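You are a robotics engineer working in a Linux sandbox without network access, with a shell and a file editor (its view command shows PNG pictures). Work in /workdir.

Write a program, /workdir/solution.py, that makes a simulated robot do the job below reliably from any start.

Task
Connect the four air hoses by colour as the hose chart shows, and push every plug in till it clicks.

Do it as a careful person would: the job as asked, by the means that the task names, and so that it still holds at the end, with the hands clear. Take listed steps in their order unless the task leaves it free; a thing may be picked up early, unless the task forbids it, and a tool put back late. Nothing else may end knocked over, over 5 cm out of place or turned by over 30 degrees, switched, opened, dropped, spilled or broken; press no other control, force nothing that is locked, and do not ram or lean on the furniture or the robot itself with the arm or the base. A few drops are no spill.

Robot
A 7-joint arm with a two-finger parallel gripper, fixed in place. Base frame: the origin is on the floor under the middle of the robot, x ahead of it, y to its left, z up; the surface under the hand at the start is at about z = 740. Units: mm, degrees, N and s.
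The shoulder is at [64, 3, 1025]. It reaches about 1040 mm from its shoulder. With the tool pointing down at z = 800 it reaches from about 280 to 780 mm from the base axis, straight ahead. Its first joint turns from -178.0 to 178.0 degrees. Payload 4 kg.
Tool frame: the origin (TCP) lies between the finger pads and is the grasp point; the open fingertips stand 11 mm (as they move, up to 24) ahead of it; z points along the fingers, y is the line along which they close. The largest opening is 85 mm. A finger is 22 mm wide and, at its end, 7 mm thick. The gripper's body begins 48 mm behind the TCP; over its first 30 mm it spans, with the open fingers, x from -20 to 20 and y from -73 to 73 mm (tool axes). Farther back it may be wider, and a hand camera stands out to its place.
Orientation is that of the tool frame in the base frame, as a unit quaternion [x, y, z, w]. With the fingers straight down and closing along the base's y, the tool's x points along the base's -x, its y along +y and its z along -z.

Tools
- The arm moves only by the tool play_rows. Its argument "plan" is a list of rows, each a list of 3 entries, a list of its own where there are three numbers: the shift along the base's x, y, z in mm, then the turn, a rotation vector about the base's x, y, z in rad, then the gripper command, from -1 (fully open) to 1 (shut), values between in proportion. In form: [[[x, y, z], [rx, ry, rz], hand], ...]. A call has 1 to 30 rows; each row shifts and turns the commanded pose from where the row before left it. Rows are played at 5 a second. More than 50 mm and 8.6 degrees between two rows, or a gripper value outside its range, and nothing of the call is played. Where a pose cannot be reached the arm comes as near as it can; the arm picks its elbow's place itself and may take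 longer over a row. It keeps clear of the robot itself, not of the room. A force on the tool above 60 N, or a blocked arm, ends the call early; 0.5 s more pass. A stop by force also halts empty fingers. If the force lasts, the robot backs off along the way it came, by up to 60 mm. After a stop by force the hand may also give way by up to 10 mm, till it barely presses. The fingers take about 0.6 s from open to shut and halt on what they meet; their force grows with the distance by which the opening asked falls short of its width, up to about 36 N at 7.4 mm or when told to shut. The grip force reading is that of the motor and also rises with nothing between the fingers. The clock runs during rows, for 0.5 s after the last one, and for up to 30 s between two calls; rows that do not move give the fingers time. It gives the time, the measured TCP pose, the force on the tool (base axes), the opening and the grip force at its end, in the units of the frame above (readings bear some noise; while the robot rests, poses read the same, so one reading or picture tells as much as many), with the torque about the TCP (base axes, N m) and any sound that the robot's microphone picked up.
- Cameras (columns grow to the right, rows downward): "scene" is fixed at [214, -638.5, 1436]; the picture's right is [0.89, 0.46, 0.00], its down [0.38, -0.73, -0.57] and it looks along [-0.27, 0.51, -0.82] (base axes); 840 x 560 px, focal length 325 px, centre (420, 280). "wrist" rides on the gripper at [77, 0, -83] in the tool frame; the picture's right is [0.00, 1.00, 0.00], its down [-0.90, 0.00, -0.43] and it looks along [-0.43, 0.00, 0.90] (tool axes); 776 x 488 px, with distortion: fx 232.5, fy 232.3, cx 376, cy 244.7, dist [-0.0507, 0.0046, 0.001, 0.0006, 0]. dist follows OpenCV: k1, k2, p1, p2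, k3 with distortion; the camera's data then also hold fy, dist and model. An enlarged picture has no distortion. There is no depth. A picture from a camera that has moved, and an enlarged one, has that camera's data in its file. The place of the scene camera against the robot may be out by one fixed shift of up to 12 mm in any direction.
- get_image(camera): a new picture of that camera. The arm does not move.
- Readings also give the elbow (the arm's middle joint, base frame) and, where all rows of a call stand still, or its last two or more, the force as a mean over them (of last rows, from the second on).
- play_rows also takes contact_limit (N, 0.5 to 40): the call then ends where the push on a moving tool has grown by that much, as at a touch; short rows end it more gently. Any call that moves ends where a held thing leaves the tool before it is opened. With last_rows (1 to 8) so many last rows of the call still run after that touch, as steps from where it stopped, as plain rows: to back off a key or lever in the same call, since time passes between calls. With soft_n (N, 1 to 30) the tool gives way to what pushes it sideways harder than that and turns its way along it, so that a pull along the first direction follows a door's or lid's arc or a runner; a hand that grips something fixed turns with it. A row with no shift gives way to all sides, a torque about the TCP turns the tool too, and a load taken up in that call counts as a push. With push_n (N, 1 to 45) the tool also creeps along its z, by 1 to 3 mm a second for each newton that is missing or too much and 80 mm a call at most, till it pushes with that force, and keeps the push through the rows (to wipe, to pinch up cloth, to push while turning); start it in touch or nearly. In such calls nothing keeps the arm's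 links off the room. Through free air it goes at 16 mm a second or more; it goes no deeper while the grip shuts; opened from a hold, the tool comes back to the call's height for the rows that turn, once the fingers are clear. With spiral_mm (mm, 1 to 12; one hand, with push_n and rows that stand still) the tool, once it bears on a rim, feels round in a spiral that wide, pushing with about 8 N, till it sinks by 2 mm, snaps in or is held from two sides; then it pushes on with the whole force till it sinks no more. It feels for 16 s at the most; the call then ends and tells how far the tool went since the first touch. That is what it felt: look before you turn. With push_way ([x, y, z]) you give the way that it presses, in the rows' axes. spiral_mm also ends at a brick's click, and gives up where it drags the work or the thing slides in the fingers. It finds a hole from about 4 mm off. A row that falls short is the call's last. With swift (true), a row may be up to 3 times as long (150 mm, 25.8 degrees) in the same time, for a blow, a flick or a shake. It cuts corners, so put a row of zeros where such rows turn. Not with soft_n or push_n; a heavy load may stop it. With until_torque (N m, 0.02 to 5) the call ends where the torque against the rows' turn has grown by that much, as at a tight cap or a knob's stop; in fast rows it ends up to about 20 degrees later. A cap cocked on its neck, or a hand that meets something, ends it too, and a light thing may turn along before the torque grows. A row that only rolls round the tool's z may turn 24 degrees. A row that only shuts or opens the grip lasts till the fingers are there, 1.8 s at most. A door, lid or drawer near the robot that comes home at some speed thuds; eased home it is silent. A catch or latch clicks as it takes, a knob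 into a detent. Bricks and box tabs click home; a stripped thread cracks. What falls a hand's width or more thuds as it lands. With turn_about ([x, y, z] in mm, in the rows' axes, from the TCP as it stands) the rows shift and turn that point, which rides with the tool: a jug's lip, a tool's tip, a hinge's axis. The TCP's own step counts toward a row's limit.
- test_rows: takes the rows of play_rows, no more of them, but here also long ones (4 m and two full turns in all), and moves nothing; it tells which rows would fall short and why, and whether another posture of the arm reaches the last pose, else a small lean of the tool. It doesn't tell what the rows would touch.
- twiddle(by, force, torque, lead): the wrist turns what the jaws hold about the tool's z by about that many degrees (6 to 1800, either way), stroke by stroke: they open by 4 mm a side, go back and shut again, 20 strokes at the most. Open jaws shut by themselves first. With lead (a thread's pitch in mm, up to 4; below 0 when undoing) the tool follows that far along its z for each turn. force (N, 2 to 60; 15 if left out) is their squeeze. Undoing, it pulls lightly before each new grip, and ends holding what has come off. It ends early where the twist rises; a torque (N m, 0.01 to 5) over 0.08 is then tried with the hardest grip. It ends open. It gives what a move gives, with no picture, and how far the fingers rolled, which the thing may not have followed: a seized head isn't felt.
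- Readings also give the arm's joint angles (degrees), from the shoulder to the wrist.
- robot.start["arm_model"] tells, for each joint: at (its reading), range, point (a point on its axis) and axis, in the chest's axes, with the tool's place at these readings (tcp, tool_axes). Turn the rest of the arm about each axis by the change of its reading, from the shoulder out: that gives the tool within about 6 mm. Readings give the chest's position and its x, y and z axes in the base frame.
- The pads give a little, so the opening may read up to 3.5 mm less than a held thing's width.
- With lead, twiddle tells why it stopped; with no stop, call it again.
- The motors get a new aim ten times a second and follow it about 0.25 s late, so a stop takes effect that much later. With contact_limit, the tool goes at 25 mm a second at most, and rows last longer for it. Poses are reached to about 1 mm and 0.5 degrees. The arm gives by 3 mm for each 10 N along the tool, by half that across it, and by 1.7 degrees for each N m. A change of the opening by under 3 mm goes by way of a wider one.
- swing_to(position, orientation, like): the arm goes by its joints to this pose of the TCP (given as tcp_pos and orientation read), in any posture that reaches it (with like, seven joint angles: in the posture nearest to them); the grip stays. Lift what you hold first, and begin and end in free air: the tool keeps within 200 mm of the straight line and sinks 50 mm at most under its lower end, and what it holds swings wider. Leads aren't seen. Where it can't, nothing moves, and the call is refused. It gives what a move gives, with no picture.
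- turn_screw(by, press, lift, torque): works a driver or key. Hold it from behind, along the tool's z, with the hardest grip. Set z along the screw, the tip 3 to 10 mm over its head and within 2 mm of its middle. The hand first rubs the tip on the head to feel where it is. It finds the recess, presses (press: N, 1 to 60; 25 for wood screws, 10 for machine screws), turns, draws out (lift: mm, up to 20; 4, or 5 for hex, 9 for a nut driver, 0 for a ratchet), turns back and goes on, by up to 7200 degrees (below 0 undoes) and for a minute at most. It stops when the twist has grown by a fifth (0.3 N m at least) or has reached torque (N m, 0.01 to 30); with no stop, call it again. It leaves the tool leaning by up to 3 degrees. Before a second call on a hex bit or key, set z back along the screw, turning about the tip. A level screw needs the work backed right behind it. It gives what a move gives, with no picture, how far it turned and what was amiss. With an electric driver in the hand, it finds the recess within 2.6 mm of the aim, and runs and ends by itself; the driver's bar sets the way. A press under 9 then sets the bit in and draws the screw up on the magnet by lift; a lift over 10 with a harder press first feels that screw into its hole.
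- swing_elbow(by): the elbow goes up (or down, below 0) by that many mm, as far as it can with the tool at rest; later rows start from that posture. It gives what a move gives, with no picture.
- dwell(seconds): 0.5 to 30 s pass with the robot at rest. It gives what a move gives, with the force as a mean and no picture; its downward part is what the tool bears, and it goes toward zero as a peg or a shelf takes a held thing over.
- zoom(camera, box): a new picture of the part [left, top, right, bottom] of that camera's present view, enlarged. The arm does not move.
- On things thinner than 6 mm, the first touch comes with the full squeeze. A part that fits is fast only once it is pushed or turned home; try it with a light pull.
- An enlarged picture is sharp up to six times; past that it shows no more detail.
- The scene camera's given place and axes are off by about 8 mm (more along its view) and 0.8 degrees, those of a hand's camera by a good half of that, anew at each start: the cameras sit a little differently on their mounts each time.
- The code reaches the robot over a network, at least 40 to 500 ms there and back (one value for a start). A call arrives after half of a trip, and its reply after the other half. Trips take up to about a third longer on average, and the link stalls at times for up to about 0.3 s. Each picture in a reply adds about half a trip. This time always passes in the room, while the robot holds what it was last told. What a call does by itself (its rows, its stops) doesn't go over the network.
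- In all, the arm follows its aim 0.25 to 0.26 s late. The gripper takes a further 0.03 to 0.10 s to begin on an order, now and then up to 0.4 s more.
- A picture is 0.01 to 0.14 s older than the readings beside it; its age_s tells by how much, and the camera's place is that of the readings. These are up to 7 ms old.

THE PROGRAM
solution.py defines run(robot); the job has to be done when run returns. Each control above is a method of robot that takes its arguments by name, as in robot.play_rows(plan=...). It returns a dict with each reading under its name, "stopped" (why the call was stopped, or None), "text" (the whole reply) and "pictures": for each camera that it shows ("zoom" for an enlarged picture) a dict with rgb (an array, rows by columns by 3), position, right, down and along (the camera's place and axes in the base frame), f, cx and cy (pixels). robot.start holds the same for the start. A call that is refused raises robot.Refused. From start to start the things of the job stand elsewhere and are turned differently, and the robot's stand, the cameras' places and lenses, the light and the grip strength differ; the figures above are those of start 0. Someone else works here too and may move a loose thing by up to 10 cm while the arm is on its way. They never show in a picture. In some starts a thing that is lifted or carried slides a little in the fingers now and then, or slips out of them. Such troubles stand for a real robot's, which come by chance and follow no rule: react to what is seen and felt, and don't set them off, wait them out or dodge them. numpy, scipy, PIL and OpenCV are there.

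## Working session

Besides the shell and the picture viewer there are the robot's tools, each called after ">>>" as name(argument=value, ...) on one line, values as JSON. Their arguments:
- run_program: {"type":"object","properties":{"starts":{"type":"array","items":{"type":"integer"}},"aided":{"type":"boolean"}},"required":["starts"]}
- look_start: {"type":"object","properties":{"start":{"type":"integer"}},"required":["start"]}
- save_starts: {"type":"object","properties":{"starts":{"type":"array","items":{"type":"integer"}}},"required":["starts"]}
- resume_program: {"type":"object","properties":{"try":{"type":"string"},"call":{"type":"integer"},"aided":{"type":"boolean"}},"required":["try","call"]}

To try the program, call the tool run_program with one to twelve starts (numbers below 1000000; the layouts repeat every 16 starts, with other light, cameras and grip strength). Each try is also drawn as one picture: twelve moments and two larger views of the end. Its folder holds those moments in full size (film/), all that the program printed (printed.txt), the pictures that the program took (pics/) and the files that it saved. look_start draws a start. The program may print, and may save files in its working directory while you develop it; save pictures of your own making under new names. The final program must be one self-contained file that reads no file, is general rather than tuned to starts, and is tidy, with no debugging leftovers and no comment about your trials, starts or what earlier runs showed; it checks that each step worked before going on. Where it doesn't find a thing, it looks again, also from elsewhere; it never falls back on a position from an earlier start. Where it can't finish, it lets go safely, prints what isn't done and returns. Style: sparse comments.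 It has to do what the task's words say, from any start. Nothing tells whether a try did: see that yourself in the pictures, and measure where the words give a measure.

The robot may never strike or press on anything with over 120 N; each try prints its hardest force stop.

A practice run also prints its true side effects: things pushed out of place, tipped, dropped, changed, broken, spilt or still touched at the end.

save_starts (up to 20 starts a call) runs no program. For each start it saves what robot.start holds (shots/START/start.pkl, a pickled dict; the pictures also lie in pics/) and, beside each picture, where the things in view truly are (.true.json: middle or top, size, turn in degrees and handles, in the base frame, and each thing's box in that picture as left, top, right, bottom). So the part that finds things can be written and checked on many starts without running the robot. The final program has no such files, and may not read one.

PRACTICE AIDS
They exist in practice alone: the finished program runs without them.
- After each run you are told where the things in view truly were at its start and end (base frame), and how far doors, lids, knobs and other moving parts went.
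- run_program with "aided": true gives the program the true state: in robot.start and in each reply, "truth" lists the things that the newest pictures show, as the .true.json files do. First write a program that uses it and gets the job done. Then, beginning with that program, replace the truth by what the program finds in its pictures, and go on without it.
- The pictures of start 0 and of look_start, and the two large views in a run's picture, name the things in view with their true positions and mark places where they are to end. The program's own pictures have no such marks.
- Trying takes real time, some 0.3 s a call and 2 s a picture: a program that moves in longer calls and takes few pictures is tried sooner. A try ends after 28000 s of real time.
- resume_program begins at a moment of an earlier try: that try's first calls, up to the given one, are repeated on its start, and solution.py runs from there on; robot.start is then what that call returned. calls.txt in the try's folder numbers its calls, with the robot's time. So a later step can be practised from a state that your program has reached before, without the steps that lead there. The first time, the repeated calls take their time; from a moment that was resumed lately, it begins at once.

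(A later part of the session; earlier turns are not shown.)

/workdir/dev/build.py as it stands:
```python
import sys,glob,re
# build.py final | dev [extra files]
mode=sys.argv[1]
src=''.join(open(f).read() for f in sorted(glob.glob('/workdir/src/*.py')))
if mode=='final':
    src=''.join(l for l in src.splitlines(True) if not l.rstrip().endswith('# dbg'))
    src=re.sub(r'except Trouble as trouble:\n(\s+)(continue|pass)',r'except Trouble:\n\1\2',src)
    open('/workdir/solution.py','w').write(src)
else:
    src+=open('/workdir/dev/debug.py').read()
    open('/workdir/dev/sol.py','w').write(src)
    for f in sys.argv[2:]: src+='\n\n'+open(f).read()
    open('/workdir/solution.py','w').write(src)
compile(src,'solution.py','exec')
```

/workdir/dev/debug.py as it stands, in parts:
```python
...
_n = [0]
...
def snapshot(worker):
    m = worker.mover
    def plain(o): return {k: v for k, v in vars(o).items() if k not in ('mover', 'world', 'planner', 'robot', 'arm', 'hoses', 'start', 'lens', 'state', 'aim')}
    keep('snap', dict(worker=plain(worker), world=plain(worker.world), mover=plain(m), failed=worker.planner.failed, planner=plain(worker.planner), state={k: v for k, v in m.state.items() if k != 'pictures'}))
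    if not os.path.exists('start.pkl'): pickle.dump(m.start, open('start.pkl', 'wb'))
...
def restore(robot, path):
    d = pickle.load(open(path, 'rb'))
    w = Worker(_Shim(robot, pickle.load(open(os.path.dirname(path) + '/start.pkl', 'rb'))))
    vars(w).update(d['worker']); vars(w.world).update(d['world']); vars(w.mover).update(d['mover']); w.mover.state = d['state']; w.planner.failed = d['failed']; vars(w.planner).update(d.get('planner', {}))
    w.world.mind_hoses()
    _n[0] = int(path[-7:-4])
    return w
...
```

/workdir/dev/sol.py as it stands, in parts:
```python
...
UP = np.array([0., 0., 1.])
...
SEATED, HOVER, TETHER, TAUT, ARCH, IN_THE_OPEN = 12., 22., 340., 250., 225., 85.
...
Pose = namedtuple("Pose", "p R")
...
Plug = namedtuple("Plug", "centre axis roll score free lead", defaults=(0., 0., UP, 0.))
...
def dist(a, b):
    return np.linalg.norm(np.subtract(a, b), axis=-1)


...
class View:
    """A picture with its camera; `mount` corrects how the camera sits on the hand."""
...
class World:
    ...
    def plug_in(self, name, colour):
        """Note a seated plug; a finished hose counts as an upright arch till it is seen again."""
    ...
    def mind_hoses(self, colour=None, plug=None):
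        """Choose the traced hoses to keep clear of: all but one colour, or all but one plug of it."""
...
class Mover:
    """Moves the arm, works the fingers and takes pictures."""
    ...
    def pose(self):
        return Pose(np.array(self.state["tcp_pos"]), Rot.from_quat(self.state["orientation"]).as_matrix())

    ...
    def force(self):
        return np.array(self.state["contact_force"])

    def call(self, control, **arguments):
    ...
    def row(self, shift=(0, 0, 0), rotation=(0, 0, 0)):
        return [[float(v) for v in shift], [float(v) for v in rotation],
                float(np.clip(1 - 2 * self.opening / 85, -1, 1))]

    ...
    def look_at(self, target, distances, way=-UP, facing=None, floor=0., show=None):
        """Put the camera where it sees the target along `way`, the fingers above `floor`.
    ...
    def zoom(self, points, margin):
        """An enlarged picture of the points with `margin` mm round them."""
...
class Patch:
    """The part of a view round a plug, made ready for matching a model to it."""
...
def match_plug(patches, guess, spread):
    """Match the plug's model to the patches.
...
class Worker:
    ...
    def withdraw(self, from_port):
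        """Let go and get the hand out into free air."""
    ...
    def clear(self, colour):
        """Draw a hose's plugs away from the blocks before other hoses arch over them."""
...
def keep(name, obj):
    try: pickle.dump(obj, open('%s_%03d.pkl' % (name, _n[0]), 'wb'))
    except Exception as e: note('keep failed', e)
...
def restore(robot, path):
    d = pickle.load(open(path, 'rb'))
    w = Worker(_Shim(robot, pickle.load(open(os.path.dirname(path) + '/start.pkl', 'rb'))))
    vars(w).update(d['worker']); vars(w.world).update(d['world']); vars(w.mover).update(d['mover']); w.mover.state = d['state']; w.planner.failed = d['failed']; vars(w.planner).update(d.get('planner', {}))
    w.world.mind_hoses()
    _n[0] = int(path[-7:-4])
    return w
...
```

```bash
cd /workdir && grep -n "snap" runs/016_start5/trace.txt | head -2 | cut -c1-200; sed -n 118,126p runs/016_start5/calls.txt | cut -c1-200; cat > dev/x_pull.py <<'EOF'

def run(robot):
    m = Mover(robot); m.opening = 0
    def z():
        t = robot.get_image(camera='scene')['truth']
        return [(o['centre'][2], o['tilt']) for o in t if 'plug' in o['name'] and o['centre'][2] > 790]
    def say(what):
        print(what, 'z %.2f' % m.pose.p[2], m.force, m.state.get('heard'), z(), flush=True)
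    def step(d):
        m.call('play_rows', plan=[m.row((0, 0, d))] + [m.row()] * 3)
    m.call('play_rows', plan=[m.row()] * 3); say('start')
    for top in (3, 5, 7, 8.5, 10, 12):
        for _ in range(30):
            step(0.7)
            if -m.force[2] > top or 'heard' in m.state: break
        say('pull %s' % top)
        if 'heard' in m.state: break
        m.call('dwell', seconds=5); say('  5 s on')
        for _ in range(30):
            if m.force[2] > -0.7: break
            step(-0.7)
        say('  slack')
        if z() and z()[0][0] >= 810: break
    for _ in range(30):
        step(-0.6)
        print('   push z %.2f' % m.pose.p[2], m.force[2], m.state.get('heard'))
        if m.force[2] > 18: break
    say('pushed')
EOF
python3 dev/build.py dev dev/x_pull.py
```

```text
122:122 322 play_rows {'plan': 8, 'push_n': 14, 'push_way': [0, 0, -1], 'spiral_mm': 5} 295.4 [558.0, -78.5, 820.2] [-1.2, -0.7, -0.7] 15.9 [ 4 62  2 58 20 92 32] {'mean force': '[-0.32, 0.54, 7.72]',
159:159 449 play_rows {'plan': 8, 'push_n': 14, 'push_way': [0, 0, -1], 'spiral_mm': 5} 413.1 [383.3, 24.4, 819.8] [0.6, 0.1, -0.6] 16.0 [  44   45    8  114   38   59 -158] {'mean force': '[0.21, 1.5
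118 286.6 s play_rows
119 287.6 s swing_to
120 288.0 s zoom
121 291.1 s play_rows
122 295.4 s play_rows
123 296.8 s play_rows
124 304.1 s play_rows
125 308.3 s play_rows
126 311.8 s swing_to
```

>>> resume_program(try="016_start5", call=122, aided=true)

```text
start 5: the program ran to its end; ended at 371 s after 43 calls; force stops 0; side effects: air hose red a is still touched; picture: runs/017_start5/film.png
truly, at the start (base frame, mm): blue air hose middle [537.0, 265.0, 743.0]; blue hose plug middle [545.0, 144.0, 747.0], turned 91.0 degrees; blue hose plug middle [588.0, 156.0, 747.0], turned 114.0 degrees; red air hose middle [457.0, 209.0, 743.0]; red hose plug middle [391.0, 109.0, 747.0], turned 94.0 degrees; red hose plug middle [432.0, 91.0, 747.0], turned 62.0 degrees; green air hose middle [508.0, -375.0, 743.0]; green hose plug middle [424.0, -302.0, 747.0], turned 70.0 degrees; green hose plug middle [453.0, -260.0, 747.0], turned 105.0 degrees; black air hose middle [482.0, -481.0, 743.0]; black hose plug middle [440.0, -367.0, 747.0], turned 54.0 degrees; black hose plug middle [498.0, -359.0, 747.0], turned -82.0 degrees; hose chart middle [733.0, -226.0, 873.0], turned -104.0 degrees
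truly, at the end (base frame, mm): blue air hose middle [537.0, 265.0, 743.0]; blue hose plug middle [545.0, 144.0, 747.0], turned 75.0 degrees; blue hose plug middle [588.0, 156.0, 747.0], turned 114.0 degrees; red air hose middle [466.0, -46.0, 779.0]; red hose plug middle [543.0, -91.0, 807.0], turned 43.0 degrees; red hose plug middle [503.0, 114.0, 747.0], turned 164.0 degrees; green air hose middle [508.0, -375.0, 743.0]; green hose plug middle [424.0, -302.0, 747.0], turned 70.0 degrees; green hose plug middle [453.0, -260.0, 747.0], turned 105.0 degrees; black air hose middle [482.0, -481.0, 743.0]; black hose plug middle [440.0, -367.0, 747.0], turned 54.0 degrees; black hose plug middle [498.0, -359.0, 747.0], turned -82.0 degrees; hose chart middle [733.0, -226.0, 873.0], turned -104.0 degrees
start z 822.20 [-1.  -0.6  6.8] None [(810.0, 6)]
pull 3 z 822.20 [ 4.1 -1.4 -4.1] None [(810.0, 6)]
  5 s on z 822.20 [ 3.6 -1.2 -3.6] None [(810.0, 6)]
  slack z 822.20 [ 3.  -0.3 -0.4] None [(810.0, 6)]
   push z 822.20 1.6 None
   push z 822.20 0.3 None
   push z 822.20 4.6 None
   push z 822.20 3.7 None
   push z 822.20 6.1 None
   push z 822.10 6.3 None
   push z 822.10 6.3 None
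   push z 822.10 9.4 None
   push z 822.00 9.9 None
   push z 821.90 10.7 None
   push z 820.90 10.5 None
   push z 820.60 10.8 snap
   push z 820.00 9.9 None
   push z 819.80 12.4 None
   push z 819.80 12.4 None
   push z 819.80 14.6 None
   push z 819.70 16.5 None
   push z 819.70 15.6 None
   push z 819.70 17.3 None
   push z 819.70 16.9 None
   push z 819.50 19.2 None
pushed z 819.50 [-0.9  1.  19.2] None [(807.0, 4)]
```

```bash
cd /workdir && cat > dev/x_pull.py <<'EOF'

def run(robot):
    m = Mover(robot); m.opening = 0
    def z():
        t = robot.get_image(camera='scene')['truth']
        return [(o['centre'][2], o['tilt']) for o in t if 'plug' in o['name'] and o['centre'][2] > 790]
    def say(what):
        print(what, 'z %.2f' % m.pose.p[2], m.force, m.sounds, z(), flush=True); m.sounds.clear()
    def step(d):
        m.call('play_rows', plan=[m.row((0, 0, d))] + [m.row()] * 3)
    def slack():
        for _ in range(30):
            if abs(m.force[2]) < 1.2: break
            step(0.6 * np.sign(m.force[2]))
    def home():
        for _ in range(40):
            step(-0.8)
            if m.force[2] > 16: break
        say('pushed'); slack(); say('  slack')
    m.call('play_rows', plan=[m.row()] * 3); say('start')
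    home(); z0 = m.pose.p[2]
    for rise in (1.2, 2.2, 3.2, 4.5):
        out = []
        for _ in range(40):
            step(0.6); out.append('%.1f:%.1f' % (m.pose.p[2] - z0, m.force[2]))
            if m.pose.p[2] - z0 > rise or m.sounds: break
        print(*out)
        say('pulled %s' % rise); slack(); say('  slack')
        home()
EOF
python3 dev/build.py dev dev/x_pull.py
```

```text
(no output)
```

>>> resume_program(try="016_start5", call=122, aided=true)

```text
start 5: the program ran to its end; ended at 708 s after 256 calls; force stops 0; side effects: air hose red a is still touched; picture: runs/018_start5/film.png
truly, at the start (base frame, mm): blue air hose middle [537.0, 265.0, 743.0]; blue hose plug middle [545.0, 144.0, 747.0], turned 91.0 degrees; blue hose plug middle [588.0, 156.0, 747.0], turned 114.0 degrees; red air hose middle [457.0, 209.0, 743.0]; red hose plug middle [391.0, 109.0, 747.0], turned 94.0 degrees; red hose plug middle [432.0, 91.0, 747.0], turned 62.0 degrees; green air hose middle [508.0, -375.0, 743.0]; green hose plug middle [424.0, -302.0, 747.0], turned 70.0 degrees; green hose plug middle [453.0, -260.0, 747.0], turned 105.0 degrees; black air hose middle [482.0, -481.0, 743.0]; black hose plug middle [440.0, -367.0, 747.0], turned 54.0 degrees; black hose plug middle [498.0, -359.0, 747.0], turned -82.0 degrees; hose chart middle [733.0, -226.0, 873.0], turned -104.0 degrees
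truly, at the end (base frame, mm): blue air hose middle [537.0, 265.0, 743.0]; blue hose plug middle [545.0, 144.0, 747.0], turned 75.0 degrees; blue hose plug middle [588.0, 156.0, 747.0], turned 114.0 degrees; red air hose middle [467.0, -46.0, 780.0]; red hose plug middle [543.0, -90.0, 807.0], turned 45.0 degrees; red hose plug middle [503.0, 114.0, 747.0], turned 163.0 degrees; green air hose middle [508.0, -375.0, 743.0]; green hose plug middle [424.0, -302.0, 747.0], turned 70.0 degrees; green hose plug middle [453.0, -260.0, 747.0], turned 105.0 degrees; black air hose middle [482.0, -481.0, 743.0]; black hose plug middle [440.0, -367.0, 747.0], turned 54.0 degrees; black hose plug middle [498.0, -359.0, 747.0], turned -82.0 degrees; hose chart middle [733.0, -226.0, 873.0], turned -104.0 degrees
start z 822.20 [-1.  -0.6  6.8] [] [(810.0, 6)]
pushed z 819.60 [-2.3  0.4 18. ] ['snap'] [(807.0, 4)]
  slack z 819.60 [ 2.2 -2.2  0.8] [] [(807.0, 4)]
0.1:1.1 0.1:-0.1 0.1:-1.3 0.1:-2.9 0.1:-2.6 0.1:-5.3 0.2:-6.2 0.2:-6.0 0.2:-7.6 0.4:-9.7 0.4:-9.9 1.4:-10.7
pulled 1.2 z 821.00 [  5.6  -2.4 -10.7] [] [(809.0, 4)]
  slack z 821.10 [ 3.5 -0.9 -0.1] [] [(809.0, 4)]
pushed z 819.60 [-1.3  0.1 17.7] [] [(807.0, 3)]
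  slack z 819.70 [ 2.9 -1.7  0.8] [] [(807.0, 3)]
0.2:-1.2 0.2:-0.8 0.2:-1.2 0.2:-1.8 0.2:-2.6 0.3:-4.2 0.3:-5.9 0.3:-6.1 0.3:-7.8 0.3:-8.7 0.5:-9.2 0.6:-10.3 1.5:-9.7 1.7:-9.9 3.2:-9.9
pulled 2.2 z 822.80 [ 5.5 -2.2 -9.9] [] [(810.0, 4)]
  slack z 822.80 [ 3.1 -2.5 -0.6] [] [(810.0, 3)]
pushed z 819.50 [ 0.6  0.8 16.7] [] [(807.0, 3)]
  slack z 819.60 [ 2.6 -0.8  0.9] [] [(807.0, 3)]
0.0:-0.7 0.0:-0.9 0.1:-3.1 0.1:-5.3 0.1:-4.8 0.1:-6.9 0.2:-8.2 0.2:-9.6 0.6:-10.1 0.7:-9.2 1.1:-9.9 1.3:-9.0 2.5:-9.6 2.5:-10.2 2.7:-9.6 7.8:-2.6
pulled 3.2 z 827.40 [ 2.5 -1.3 -2.6] [] [(815.0, 3)]
  slack z 827.40 [ 2.8 -1.2 -0.1] [] [(815.0, 3)]
pushed z 819.50 [ 0.5 -0.3 16.1] [] [(807.0, 3)]
  slack z 819.60 [ 5.2 -0.8  0.2] [] [(807.0, 3)]
0.0:-1.3 0.0:-0.6 0.1:-2.2 0.1:-5.2 0.1:-4.4 0.2:-6.8 0.2:-8.6 0.3:-7.5 0.7:-8.4 0.7:-9.0 0.8:-9.2 2.4:-8.9 2.4:-9.7 2.6:-9.4 7.3:-3.2
pulled 4.5 z 826.90 [ 2.9 -1.6 -3.2] [] [(815.0, 3)]
  slack z 826.90 [ 3.4 -1.7 -1. ] [] [(815.0, 3)]
pushed z 819.20 [ 1.4 -0.5 17.5] [] [(807.0, 3)]
  slack z 819.30 [ 3.5 -0.6  0.3] [] [(807.0, 3)]
```

```bash
cd /workdir && cat dev/tile.py; ls runs/016_start8/pics | tail -24; tail -n 16 runs/016_start8/calls.txt; cat runs/016_start8/pics/$(ls runs/016_start8/pics | grep zoom | grep json | grep -v true | tail -1)
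```

```text
import sys,cv2,numpy as np
# tile.py cols width files...
cols,w=int(sys.argv[1]),int(sys.argv[2]);ims=[]
for f in sys.argv[3:]:
    im=cv2.imread(f);im=cv2.resize(im,(w,int(w*im.shape[0]/im.shape[1])),interpolation=cv2.INTER_AREA)
    cv2.putText(im,f.split('/')[-1][:-4],(4,16),0,0.55,(255,0,255),2);ims.append(im)
h=max(i.shape[0] for i in ims);ims=[np.pad(i,((0,h-i.shape[0]),(0,0),(0,0))) for i in ims]
while len(ims)%cols:ims.append(np.zeros_like(ims[0]))
cv2.imwrite('/workdir/dev/t.png',np.vstack([np.hstack(ims[i:i+cols]) for i in range(0,len(ims),cols)]))
965_zoom.json
965_zoom.png
966_zoom.json
966_zoom.png
968_wrist.json
968_wrist.png
969_zoom.json
969_zoom.png
970_zoom.json
970_zoom.png
972_wrist.json
972_wrist.png
973_zoom.json
973_zoom.png
974_zoom.json
974_zoom.png
981_zoom.json
981_zoom.png
992_zoom.json
992_zoom.png
995_zoom.json
995_zoom.png
997_zoom.json
997_zoom.png
1134 2848.5 s swing_to
1135 2848.6 s zoom
1136 2851.1 s play_rows
1137 2856.2 s play_rows
1138 2857.5 s play_rows
1139 2864.4 s play_rows
1140 2869.8 s play_rows
1141 2874.0 s swing_to
1142 2874.2 s zoom
1143 2874.5 s zoom
1144 2874.9 s zoom
1145 2875.4 s zoom
1146 2875.8 s zoom
1147 2876.3 s zoom
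1148 2876.7 s zoom
1149 2877.2 s zoom
{"position": [340.7, -304.6, 896.0], "right": [-0.9851, -0.1716, 0.0094], "down": [-0.0979, 0.5156, -0.8513], "along": [0.1412, -0.8394, -0.5247], "f": 943.1, "cx": 411.5, "cy": 64.6, "age_s": 0.033}
```

```bash
cd /workdir && python3 dev/tile.py 3 520 runs/016_start8/pics/114[2-9]_zoom.png runs/016_start8/pics/1135_zoom.png
```

```text
[ WARN:0@0.088] global loadsave.cpp:275 findDecoder imread_('runs/016_start8/pics/1135_zoom.png'): can't open/read file: check file path/integrity
Traceback (most recent call last):
  File "/workdir/dev/tile.py", line 5, in <module>
    im=cv2.imread(f);im=cv2.resize(im,(w,int(w*im.shape[0]/im.shape[1])),interpolation=cv2.INTER_AREA)
                                               ^^^^^^^^
AttributeError: 'NoneType' object has no attribute 'shape'
```

View /workdir/dev/t.png

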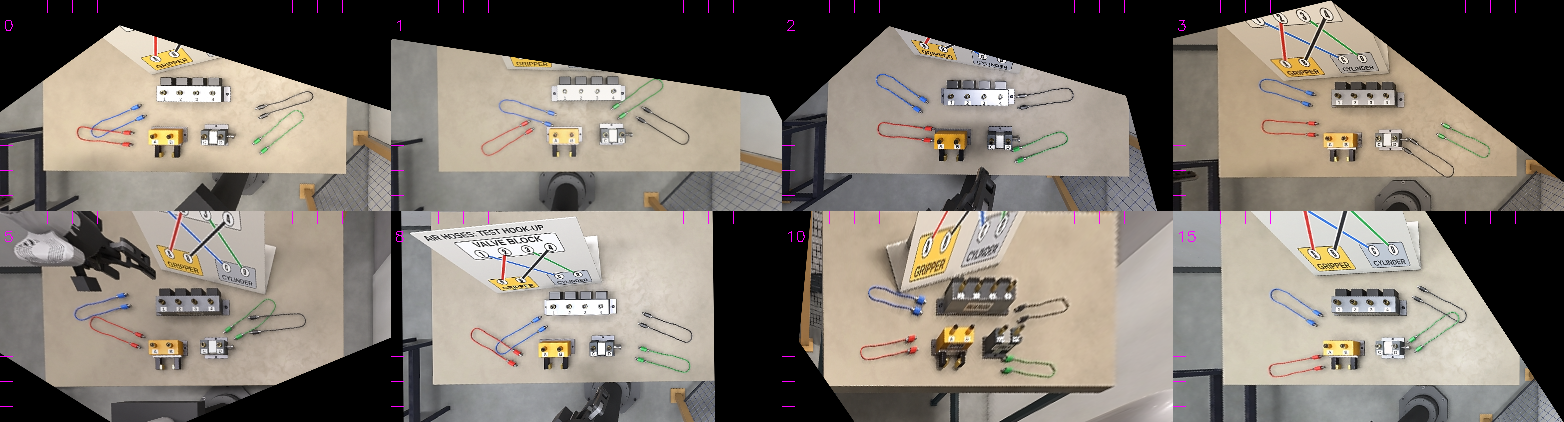

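```bash
cd /workdir && f=$(ls runs/016_start8/pics/*_zoom.png | sort -t/ -k4 -n | tail -9); echo $f; python3 dev/tile.py 3 520 $f
```

```text
runs/016_start8/pics/1206_zoom.png runs/016_start8/pics/1213_zoom.png runs/016_start8/pics/1214_zoom.png runs/016_start8/pics/1215_zoom.png runs/016_start8/pics/1216_zoom.png runs/016_start8/pics/1217_zoom.png runs/016_start8/pics/1218_zoom.png runs/016_start8/pics/1219_zoom.png runs/016_start8/pics/1220_zoom.png
```

View /workdir/dev/t.png

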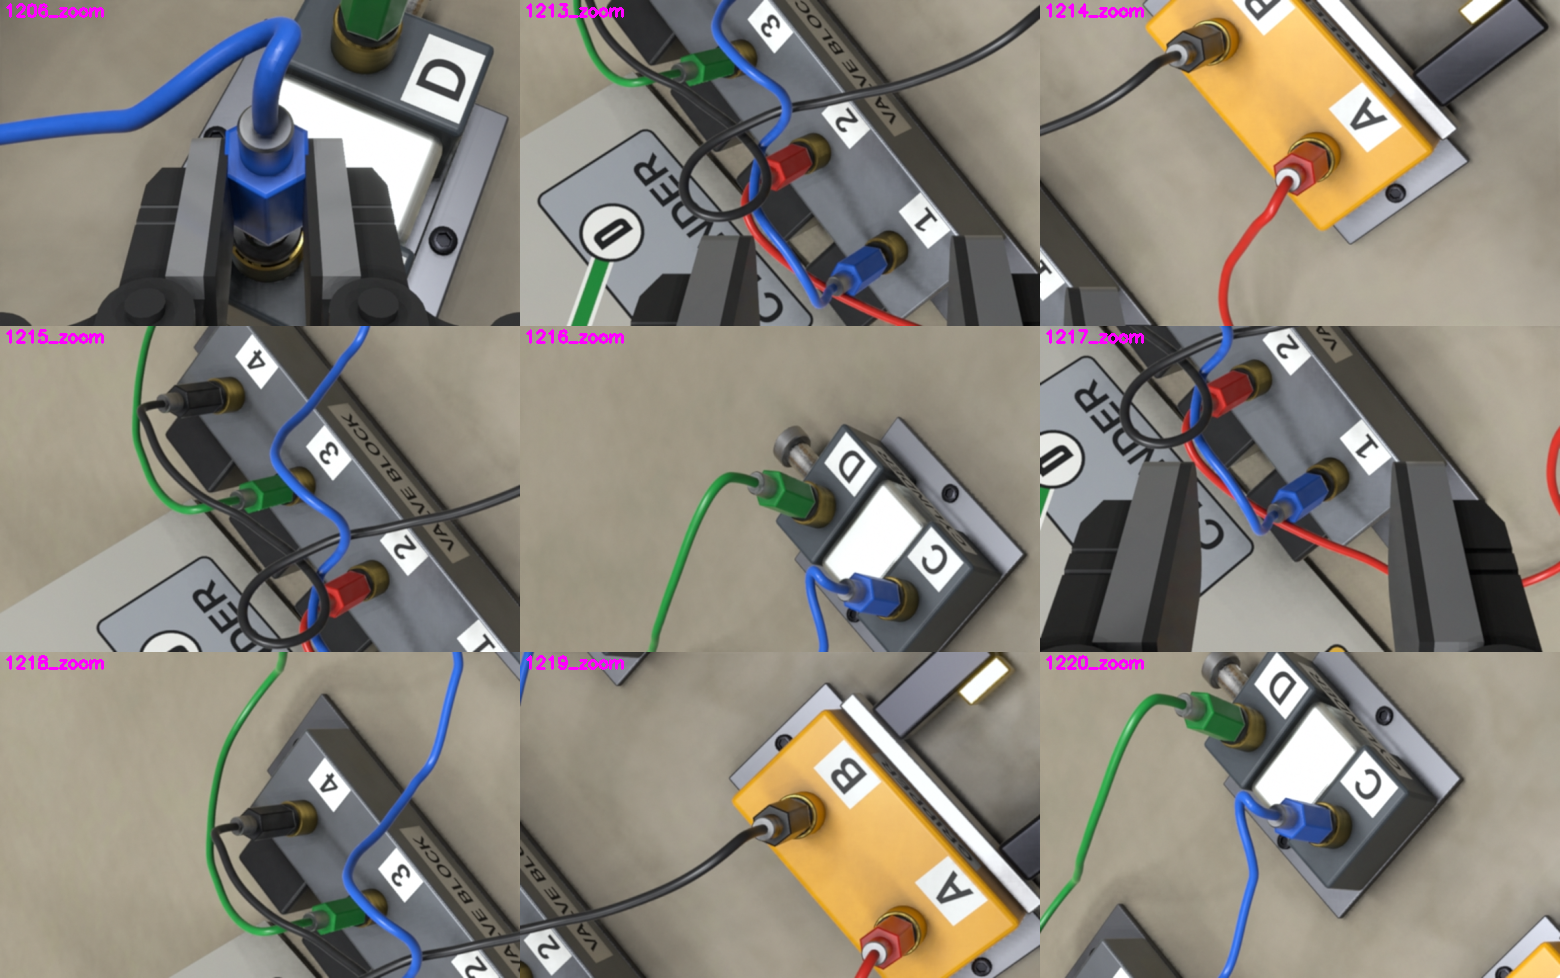

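```bash
cd /workdir && ls runs/016_start*/stuck* && python3 - <<'EOF'
import pickle,cv2,numpy as np,glob
fs=['runs/016_start8/hover_452.pkl','runs/016_start8/stuck_455.pkl','runs/016_start8/stuck_466.pkl','runs/016_start8/hover_926.pkl','runs/016_start8/stuck_931.pkl','runs/016_start2/stuck_507.pkl']
fs+=sorted(glob.glob('runs/016_start0/near_43[0-9].pkl'))+sorted(glob.glob('runs/016_start2/near_09[0-9].pkl'))+sorted(glob.glob('runs/016_start8/near_43[0-9].pkl'))
ims=[]
for f in fs:
    try: d=pickle.load(open(f,'rb'))
    except Exception as e: print(f,e);continue
    im=d if isinstance(d,np.ndarray) else d['view'][0]['rgb']
    im=cv2.resize(im[...,::-1],(520,327),interpolation=cv2.INTER_AREA).copy();cv2.putText(im,f[9:-4],(4,16),0,0.55,(255,0,255),2);ims.append(im)
while len(ims)%3: ims.append(ims[0]*0)
cv2.imwrite('dev/t.png',np.vstack([np.hstack(ims[i:i+3]) for i in range(0,len(ims),3)]))
EOF
sed -n '/^\[432\]/,/^\[492\]/p' runs/016_start8/log.txt | cut -c1-220
```

```text
runs/016_start2/stuck_507.pkl
runs/016_start3/stuck_1055.pkl
runs/016_start3/stuck_448.pkl
runs/016_start5/stuck_641.pkl
runs/016_start8/stuck_455.pkl
runs/016_start8/stuck_457.pkl
runs/016_start8/stuck_464.pkl
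runs/016_start8/stuck_466.pkl
runs/016_start8/stuck_929.pkl
runs/016_start8/stuck_931.pkl
runs/016_start8/stuck_938.pkl
runs/016_start8/stuck_940.pkl
[432] inspect blue (-193,-75,7|53,0|0.70) (-212,-119,7|37,0|0.48) (-241,-140,7|-151,0|0.27) {'red': (297, 856), 'green': (268, 848), 'blue': (235, 756), 'black': (411, 748)}
[432] PLAN blue 1 cost 2.52 lean 45 flip 1 lead 0.0 from (-212,-119,7|37,0|0.54) to (-0,-0,90|-135,-0|0.00) easy 149 top 100
[437] near [ 0.   -0.32 -0.4 ] 0.44 0.75
[440] down [ 0.32 -1.32 -0.9 ] None
[441] width 15.6 [-0.3 -0.4 -0.2]
[449] stopped stopped in row 6: the force on the tool changed by as much as was asked; the commanded pose now lies on the row's line, as far along as the tool got [ 0.5 -0.5  1.7] 15.2
[452] hover [-0.59  0.64  0.72]
[453] touch [ -0.36   0.21 -12.92] [0.2 0.7 2. ]
[454] pushed 14 [ 4.14  1.61 -1.22] [-0.2  0.6  1.2] [None] stopped in row 8: it sank and bears again, or is held from two sides; the commanded pose is now the measured one 14.2
[456] pushed 20 [ 4.04  2.21 -0.52] [-3.9  6.2 18.4] [None] None 14.2
[461] hover [ 0.01  0.74 -0.78]
[462] touch [ -0.56  -0.09 -12.62] [ 0.3 -0.2 -0.4]
[463] pushed 14 [ 4.34  0.31 -1.12] [0.4 0.9 0.4] [None] stopped in row 8: it sank and bears again, or is held from two sides; the commanded pose is now the measured one 14.2
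[465] pushed 20 [ 4.44  0.81 -0.72] [-4.6  6.2 18.2] [None] None 14.2
[480] TROUBLE the blue plug did not click into port 1
[492] inspect blue (-217,-118,7|112,0|0.66) (21,-53,7|27,0|0.68) {'red': (333, 860), 'green': (626, 850), 'blue': (481, 816), 'black': (145, 762)}
```

View /workdir/dev/t.png

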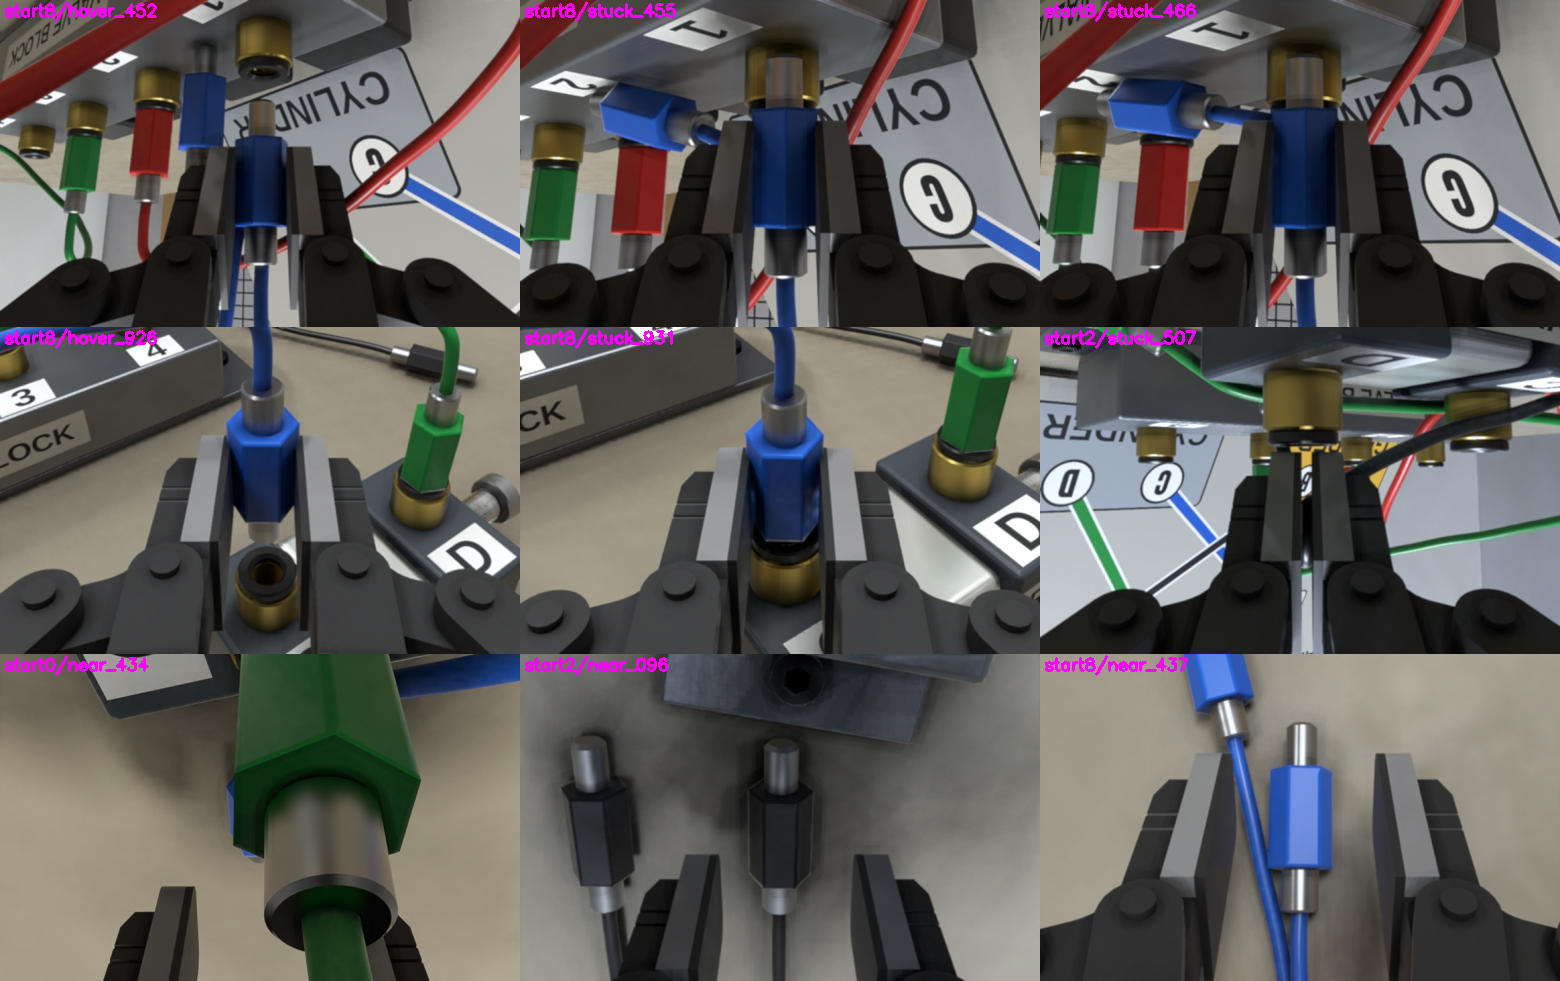

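```bash
cd /workdir && cat dev/t5.py | head -30; cat dev/hov.py; grep -n "near" runs/016_start2/log.txt | head -3; cat > dev/t7.py <<'EOF'
import os,sys,glob,pickle
os.environ['OFFLINE']='1'
exec(open('/workdir/dev/sol.py').read())
for f in sorted(sum([glob.glob(a+'/hover_*.pkl') for a in sys.argv[1:]],[])):
    d=pickle.load(open(f,'rb'));D=os.path.dirname(f);n=int(f.split('_')[-1][:-4])
    mount=pickle.load(open(glob.glob(D+'/world_*.pkl')[0],'rb'))['mount']
    view=View(*d['view'],mount);pose=Pose(*d['pose']);hold=Pose(*d['hold'])
    axes=pose.R@hold.R;g=Plug(pose.p+pose.R@hold.p,axes[:,2],free=axes[:,0])
    try: t=pickle.load(open(D+'/truth%03d.pkl'%n,'rb'))
    except: continue
    t=[o for o in t if 'plug' in o['name'] and dist(o['centre'],g.centre)<25 and d['colour'] in o['name']]
    if not t: print(f,'none');continue
    t=t[0];tc=np.array(t['centre'])-g.axis*1
    s=match_plug([Patch(view,g.centre,d['colour'])],g,(3,0.3,3,0.5,10))
    print(f[9:-4],d['colour'],'lean %d/%d'%(round(np.degrees(np.arcsin(hold.R[2,2]))),np.sign(hold.R[0,2])),'true',((tc-g.centre)@axes).round(1),t['tilt'],'fit',((s.centre-g.centre)@axes).round(1),'%.0f'%np.degrees(np.arcsin(s.axis@axes[:,0])),'score %.2f'%s.score)
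EOF
python3 dev/t7.py runs/016_start{8,2,3,5}
```

```text
import sys; sys.path.insert(0,'/workdir/dev')
from t3 import *
for f in sys.argv[1:]:
    t=time.time();w,c,plugs=offline(f);t1=time.time()
    print(f,c,[tell(w.world,p) for p in plugs],list(w.world.seated),'%.1fs'%(t1-t))
    plugs=plugs[:len(w.free_ports(c))]
    w.last_seen[c]=plugs[0].centre if plugs else w.world.middle
    w.find=lambda c:plugs;w.mover.picture=lambda:None;w.trace_more=lambda p:0
    def perform(colour,move):
        note("PLAN", colour, move.port, "cost", move.cost, "lean", round(np.degrees(np.arcsin(move.hold.R[2, 2]))), "flip", int(np.sign(move.hold.R[0, 2])), "lead", move.plug.lead, "from", tell(w.world, move.plug), "to", tell(w.world, Plug(move.end.p + move.end.R @ move.hold.p, (move.end.R @ move.hold.R)[:, 0 if move.port else 2])), "easy", round(move.easy), "top", round(max(q.p[2] for q in move.way.poses) - w.world.middle[2]))
    w.perform=perform;sol.snapshot=lambda w:0
    try: w.advance(c)
    except Trouble as e: print('T',e)
    print('   %.1fs'%(time.time()-t1))
import sys; sys.path.insert(0,'/workdir/dev')
from t3 import *
# hov.py cols hover_pkls : hover pictures with the expected plug and port drawn
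cols=int(sys.argv[1]);ims=[]
for f in sys.argv[2:]:
    W,mount=load_world(os.path.dirname(f));d=pickle.load(open(f,'rb'))
    v=View(*d['view'],mount);pose=Pose(*d['pose']);hold=Pose(*d['hold'])
    c=pose.p+pose.R@hold.p;ax=pose.R@hold.R
    p=Plug(c,ax[:,2],0.,0.,ax[:,0])
    im=draw(v,[p],c+12*ax[:,2],38,0.2)
    cv2.putText(im,f.split('/')[-2][4:]+' '+f[-7:-4]+' '+d['name']+' w%.1f'%d['width'],(3,14),0,0.5,(255,0,255),1)
    ims.append(im)
while len(ims)%cols:ims.append(np.zeros_like(ims[0]))
cv2.imwrite('/workdir/dev/t.png',np.vstack([np.hstack(ims[i:i+cols]) for i in range(0,len(ims),cols)])[...,::-1])
13:[96] near [-0.   -0.28 -2.22] 0.73 0.43
18:[134] near [ 0.   -0.45 -0.82] 0.75 0.55
25:[181] near [-0.   -0.79 -1.  ] 0.41 0.61
start2/hover_286 red lean 55/1 true [0.1 0.4 1.5] 1 fit [-20.2   0.3   9.7] 5 score 0.51
start2/hover_362 red lean 55/1 true [-1. -0. -0.] 1 fit [-23.2   0.5  10.9] -5 score 0.43
start2/hover_427 green lean 45/1 true [-1.  -0.2 -0.8] 1 fit [-21.4   0.    5.1] -18 score 0.49
start2/hover_504 green lean 35/1 true [-0.5 -1.8  9.6] 11 fit [ 2.4 -2.3  6.9] -3 score 0.48
start2/hover_547 green lean 55/-1 true [-0.8  0.3  0.4] 3 fit [-0.1  1.1 11.4] 15 score 0.35
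start2/hover_583 blue lean 22/-1 true [-0.3  0.1  0.4] 1 fit [-11.   -0.   20.7] -1 score 0.56
start2/hover_625 black lean 45/1 true [ 0.3  0.1 -0.2] 1 fit [-3.2  1.2 -1. ] -4 score 0.45
start2/hover_660 blue lean 10/-1 true [-0.4 -0.4 -0.4] 0 fit [-10.8  -0.1  11.4] -5 score 0.56
start2/hover_694 black lean 35/1 true [1.8 0.1 1.8] 1 fit [-1.5  1.8  0.5] -3 score 0.54
start3/hover_1052 black lean 10/-1 true [-3.1 -0.3 -2.7] 1 fit [ 2.2 -0.1  0.2] -22 score 0.42
start3/hover_177 red lean 45/1 true [-1.2 -1.1 -0.7] 1 fit [-6.8 -0.6 -0.8] 4 score 0.58
start3/hover_207 red lean 22/1 true [-0.5  0.3  0.7] 0 fit [-4.9 -0.9 -1.6] -9 score 0.60
start3/hover_242 green lean 22/1 true [-0.8  0.2  2.8] 1 fit [-3.   0.6  0.5] -5 score 0.62
start3/hover_306 green lean 55/1 true [-0.3  0.4 -1.7] 1 fit [-22.6  -0.4   5.7] -7 score 0.48
start3/hover_445 blue lean 45/-1 true [-1.8 -0.  -1. ] 1 fit [-4.3 -0.1 30.7] 8 score 0.45
start3/hover_483 black lean 55/1 true [-1.1 -0.5 -0. ] 7 fit [-23.3  -0.5   7.3] 12 score 0.52
start3/hover_656 blue lean 22/-1 true [-1.1 -0.2 -1.1] 0 fit [-8.7  0.4 17. ] 5 score 0.46
start5/hover_120 red lean 55/1 true [ 0.   0.2 -0.7] 1 fit [-14.4  -0.1   3.9] 5 score 0.49
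start5/hover_157 red lean 45/-1 true [-0.1 -0.3 -0.4] 1 fit [-1.  -0.5 16. ] 7 score 0.49
start5/hover_236 green lean 45/-1 true [0.1 0.1 0.6] 1 fit [-1.6 -0.4 12.3] 18 score 0.42
start5/hover_297 green lean 55/1 true [-0.5  0.3 -0.4] 1 fit [-21.4   0.1   6.5] 26 score 0.50
start5/hover_334 blue lean 55/1 true [-0.3 -0.3 -0.8] 4 fit [-21.6  -0.1   7. ] 21 score 0.53
start5/hover_572 black lean 55/1 true [-0.6  0.2  0.8] 1 fit [ 3.5  1.4 -0.2] 20 score 0.45
start5/hover_606 blue lean 35/1 true [-0.4  0.3  0.3] 0 fit [-4.2  0.8  0.1] 1 score 0.63
start5/hover_638 black lean 55/1 true [-0.9 -0.   1.3] 9 fit [-10.8   1.6   5. ] 25 score 0.51
start8/hover_1089 black lean 35/1 true [-0.2  0.3 -1. ] 5 fit [-4.9  1.3 -2.3] 1 score 0.50
start8/hover_1135 blue lean 35/-1 true [-0.  0. -1.] 3 fit [ 3.2  0.4 -1.3] 9 score 0.40
start8/hover_234 red lean 55/1 true [-1.5 -0.2  0.7] 1 fit [-19.5  -0.4   6.7] 1 score 0.51
start8/hover_262 red lean 35/-1 true [-0.7 -0.3 -1.2] 1 fit [ 2.2  1.1 -4.1] -3 score 0.44
start8/hover_300 green lean 55/1 true [-1.3 -0.2 -0.3] 1 fit [-28.8  -0.4  10. ] 35 score 0.52
start8/hover_409 green lean 22/1 true [-0.6 -0.4 -0.5] 1 fit [-20.   -0.6  -5.2] -6 score 0.53
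start8/hover_452 blue lean 45/1 true [-0.3  0.6  2.5] 0 fit [-10.6   0.2   3.6] -3 score 0.47
start8/hover_461 blue lean 45/1 true [ 5.6 -0.   1. ] 9 fit [-5.5 -1.6  2.6] 18 score 0.47
start8/hover_554 blue lean 45/1 true [-0.6 -0.1 -0.3] 7 fit [-17.6  -0.5   2.8] 17 score 0.53
start8/hover_605 black lean 35/-1 true [-0.7 -0.3 -0.1] 1 fit [-1.2  1.2 11.6] 1 score 0.37
start8/hover_926 blue lean 10/-1 true [-0.  -0.3 -6.3] 2 fit [-1.5 -0.2 -5.9] 0 score 0.54
start8/hover_935 blue lean 10/-1 true [-0.5 -0.5 -6.2] 2 fit [-3.9  0.1 -3.4] 1 score 0.55
```

```bash
cd /workdir && cp -r src dev/src_016 && cat dev/t3.py | head -40 && grep -n "def colourness" -A22 src/c_survey.py && grep -n "def excess" -A10 src/c_survey.py && grep -n "def edge_tensor" -A14 src/c_survey.py && ls runs/016_start5/snap* | head -4 && cat > dev/x_low.py <<'EOF'

def run(robot):
    w = restore(robot, '/workdir/runs/016_start5/snap_SNAP.pkl')
    m, W = w.mover, w.world
    m.state = robot.start; m.opening = 0
    def step(d):
        m.call('play_rows', plan=[m.row((0, 0, d))] + [m.row()] * 3)
    m.call('play_rows', plan=[m.row()] * 8, push_n=18, push_way=[0, 0, -1]); z0 = m.pose.p[2]
    print(m.force, m.sounds, z0)
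    W.plug_in('2', 'red')
    for _ in range(60):
        if m.pose.p[2] - z0 > RISE: break
        step(0.6)
    for _ in range(30):
        if abs(m.force[2]) < 2: break
        step(0.8 * np.sign(m.force[2]))
    print('raised', m.pose.p[2] - z0)
    w.withdraw(True)
    views = []
    ports = np.array(list(W.ports.values()))
    for aside, onward in ((1.3, 0.75), (0.2, 1.1), (-1.3, 0.75)):
        try: m.look_at(W.middle, (380, 430, 480), aside * W.right + onward * W.back - UP, None, W.table + 260, ports)
        except Trouble as t: print(t); continue
        for n in '2AD':
            v = m.zoom(W.ports[n] + SEATED * UP, 35); views.append((n, v.picture, v.hand))
    keep('low', views)
EOF
s=$(ls runs/016_start5/snap_* | sed 's/.*snap_//;s/.pkl//' | awk '$1<122' | tail -1); echo $s; sed -i "s/SNAP/$s/" dev/x_low.py; sed 's/RISE/1.5/' dev/x_low.py > dev/x.py; python3 dev/build.py dev dev/x.py
```

```text
import os,sys,glob,pickle,time
os.environ['OFFLINE']='1'
sys.path.insert(0,'/workdir/dev')
import sol
from sol import *
def load_world(d):
    w=pickle.load(open(glob.glob(d+'/world_*.pkl')[0],'rb'))
    W=World(np.array([64,3,1025.]));W.set_ports(w['ports'],w['back']);W.set_chart(w['chart'])
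    return W,w['mount']
if __name__=='__main__':
  for d in sys.argv[1:]:
    W,mount=load_world(d)
    for f in sorted(glob.glob(d+'/side_*.pkl')):
        o,P=pickle.load(open(f,'rb'))
        V={k:View(p,h,mount) for k,(p,h) in o.items()}
        for c in P:
            t=time.time();sp=plug_spots(V['wide'],c,W,c=='black');t=time.time()-t
            print(d[-8:],c,'spots',[(round(float(s.score),2),round(float(dist(P[c],s.centre).min()),1)) for s in sp[:6]],'%.1fs'%t)
            for s in sp[:4]:
                if dist(P[c],s.centre).min()>10: continue
                t=time.time()
                p0=Patch(V[c+'0'],s.centre,c);p1=Patch(V[c+'1'],s.centre,c)
                sol.VERBOSE=False
                a=fit_plug([p0],s._replace(centre=s.centre-UP*0.7))
                a2=fit_plug([p0],a._replace(axis=-a.axis),1,either_way=False)
                b=fit_plug([p0,p1],a,1.,4.,3.,False)
                T=P[c][dist(P[c],s.centre).argmin()]
                print('   one',a.centre+a.axis-T,'%.1f r%.0f s%.2f/%.2f'%(bearing(a.axis),a.roll%60,a.score,a2.score),' two',b.centre+b.axis-T,'%.1f p%.1f r%.0f s%.2f'%(bearing(b.axis),np.degrees(b.axis[2]),b.roll%60,b.score),'%.1fs'%(time.time()-t))
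def draw(view,plugs,centre=None,half=35,step=0.2):
    c=plugs[0].centre if centre is None else centre
    ax=frame(c-view.pos,view.axes[:,0]);rg=dist(c,view.pos)
    im=view.cut(grid(c,ax[:,0],-ax[:,1],half,half,step)).copy()
    def L(p):
        q=(p-view.pos)@ax;return tuple(((q[:2]*rg/q[2]+half)/step).round().astype(int).tolist())
    for p,col in zip(plugs,[(255,255,0),(255,0,255),(0,255,255)]):
        s=unit(np.cross(p.axis,p.free));u=np.cross(s,p.axis)
        C=[np.cos(np.radians(p.roll+60*k))*s+np.sin(np.radians(p.roll+60*k))*u for k in range(7)]
        si=unit(view.pos-p.centre)
        for k in range(6):
            if (C[k]+C[k+1])@si>0:
41:def colourness(rgb, colour, dark=80.):
42-    """From 0 to 1, how much each pixel has the colour; `dark` is the brightest black."""
43-    if colour != "black":
44-        return ramp(excess(rgb, colour), 0.14, 0.28)
45-    top, low = rgb.max(-1).astype(np.float32) + 8, rgb.min(-1).astype(np.float32) + 8
46-    return ramp(top, 1.25 * dark, 0.85 * dark) * ramp((top - low) / (top + 20), 0.35, 0.22)
47-
48-
49-def glyph(mask):
50-    """The ink of a label, cropped and brought to one size."""
51-    rows, cols = np.nonzero(mask > 0.5)
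52-    if len(rows) < 8:
53-        return np.zeros(24 * 24)
54-    crop = mask[rows.min():rows.max() + 1, cols.min():cols.max() + 1].astype(np.float32)
55-    crop = cv2.GaussianBlur(cv2.resize(crop, (24, 24), interpolation=cv2.INTER_AREA), (0, 0), 1.2)
56-    return unit((crop - crop.mean()).ravel())
57-
58-
59-def read_labels(patches, letters):
60-    """Give each patch one of the letters; also returns the mean likeness."""
61-    font, models, seen = ImageFont.load_default(60), [], []
62-    for letter in letters:
63-        sheet = Image.new("L", (90, 90))
32:def excess(rgb, colour):
33-    r, g, b = np.moveaxis(rgb.astype(np.float32) + 8, -1, 0)
34-    if colour == "red":
35-        return (r - np.maximum(g, b) - 1.5 * np.maximum(g - b, 0)) / r
36-    if colour == "green":
37-        return (g - np.maximum(r, b)) / g + 0.06
38-    return (b - np.maximum(r, g)) / b - 0.02
39-
40-
41-def colourness(rgb, colour, dark=80.):
42-    """From 0 to 1, how much each pixel has the colour; `dark` is the brightest black."""
3:def edge_tensor(rgb, sigma):
4-    f = cv2.GaussianBlur(np.log(rgb.astype(np.float32) + 12), (0, 0), sigma)
5-    gx, gy = cv2.Sobel(f, -1, 1, 0) / 8, cv2.Sobel(f, -1, 0, 1) / 8
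6-    return np.dstack([(gx * gx - gy * gy).mean(2), (2 * gx * gy).mean(2), (gx * gx + gy * gy).mean(2)])
7-
8-
9-def ring_map(rgb, step, radii=(4.4, 7.7), blur=0.6, spread=0.5, faint=0.02):
10-    """How well the edges round each pixel follow circles of these radii (mm)."""
11-    t = edge_tensor(rgb, blur / step)
12-    strength = t[..., 2] + (faint * step) ** 2
13-    reach = int((max(radii) + 3 * spread) / step)
14-    x, y = np.meshgrid(*[np.arange(-reach, reach + 1) * step] * 2)
15-    w = sum(np.exp(-0.5 * ((np.hypot(x, y) - r) / spread) ** 2) / r for r in radii)
16-    w, a = w / w.sum(), 2 * np.arctan2(y, x)
17-    return (cv2.filter2D(t[..., 0] / strength, -1, (w * np.cos(a)).astype(np.float32))
runs/016_start5/snap_036.pkl
runs/016_start5/snap_048.pkl
runs/016_start5/snap_064.pkl
runs/016_start5/snap_090.pkl
090
```

>>> resume_program(try="016_start5", call=122, aided=true)

```text
start 5: the program crashed; ended at 304 s after 0 calls; force stops 0; side effects: air hose red a is still touched; picture: runs/019_start5/film.png
truly, at the start (base frame, mm): blue air hose middle [537.0, 265.0, 743.0]; blue hose plug middle [545.0, 144.0, 747.0], turned 91.0 degrees; blue hose plug middle [588.0, 156.0, 747.0], turned 114.0 degrees; red air hose middle [457.0, 209.0, 743.0]; red hose plug middle [391.0, 109.0, 747.0], turned 94.0 degrees; red hose plug middle [432.0, 91.0, 747.0], turned 62.0 degrees; green air hose middle [508.0, -375.0, 743.0]; green hose plug middle [424.0, -302.0, 747.0], turned 70.0 degrees; green hose plug middle [453.0, -260.0, 747.0], turned 105.0 degrees; black air hose middle [482.0, -481.0, 743.0]; black hose plug middle [440.0, -367.0, 747.0], turned 54.0 degrees; black hose plug middle [498.0, -359.0, 747.0], turned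 -82.0 degrees; hose chart middle [733.0, -226.0, 873.0], turned -104.0 degrees
truly, at the end (base frame, mm): blue air hose middle [537.0, 265.0, 743.0]; blue hose plug middle [545.0, 144.0, 747.0], turned 75.0 degrees; blue hose plug middle [588.0, 156.0, 747.0], turned 114.0 degrees; red air hose middle [466.0, -47.0, 780.0]; red hose plug middle [542.0, -91.0, 810.0], turned 43.0 degrees; red hose plug middle [503.0, 114.0, 747.0], turned 164.0 degrees; green air hose middle [508.0, -375.0, 743.0]; green hose plug middle [424.0, -302.0, 747.0], turned 70.0 degrees; green hose plug middle [453.0, -260.0, 747.0], turned 105.0 degrees; black air hose middle [482.0, -481.0, 743.0]; black hose plug middle [440.0, -367.0, 747.0], turned 54.0 degrees; black hose plug middle [498.0, -359.0, 747.0], turned -82.0 degrees; hose chart middle [733.0, -226.0, 873.0], turned -104.0 degrees
Traceback (most recent call last):
  File "solution.py", line 2033, in run
    w = restore(robot, '/workdir/runs/016_start5/snap_090.pkl')
  File "solution.py", line 2013, in restore
    d = pickle.load(open(path, 'rb'))
EOFError: Ran out of input
```

```bash
cd /workdir && python3 - <<'EOF'
s=open('dev/debug.py').read()
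s=s.replace("planner=plain(worker.planner), state","planner={**plain(worker.planner), 'laid': [tuple(p) for p in worker.planner.laid]}, state")
s=s.replace("    w.world.mind_hoses()\n    _n[0]","    w.planner.laid = [Plug(*p) for p in w.planner.laid]\n    w.world.mind_hoses()\n    _n[0]")
open('dev/debug.py','w').write(s)
EOF
sed -i 's/snap_090/snap_064/' dev/x_low.py; sed 's/RISE/1.5/' dev/x_low.py > dev/x.py; python3 dev/build.py dev dev/x.py
```

```text
(no output)
```

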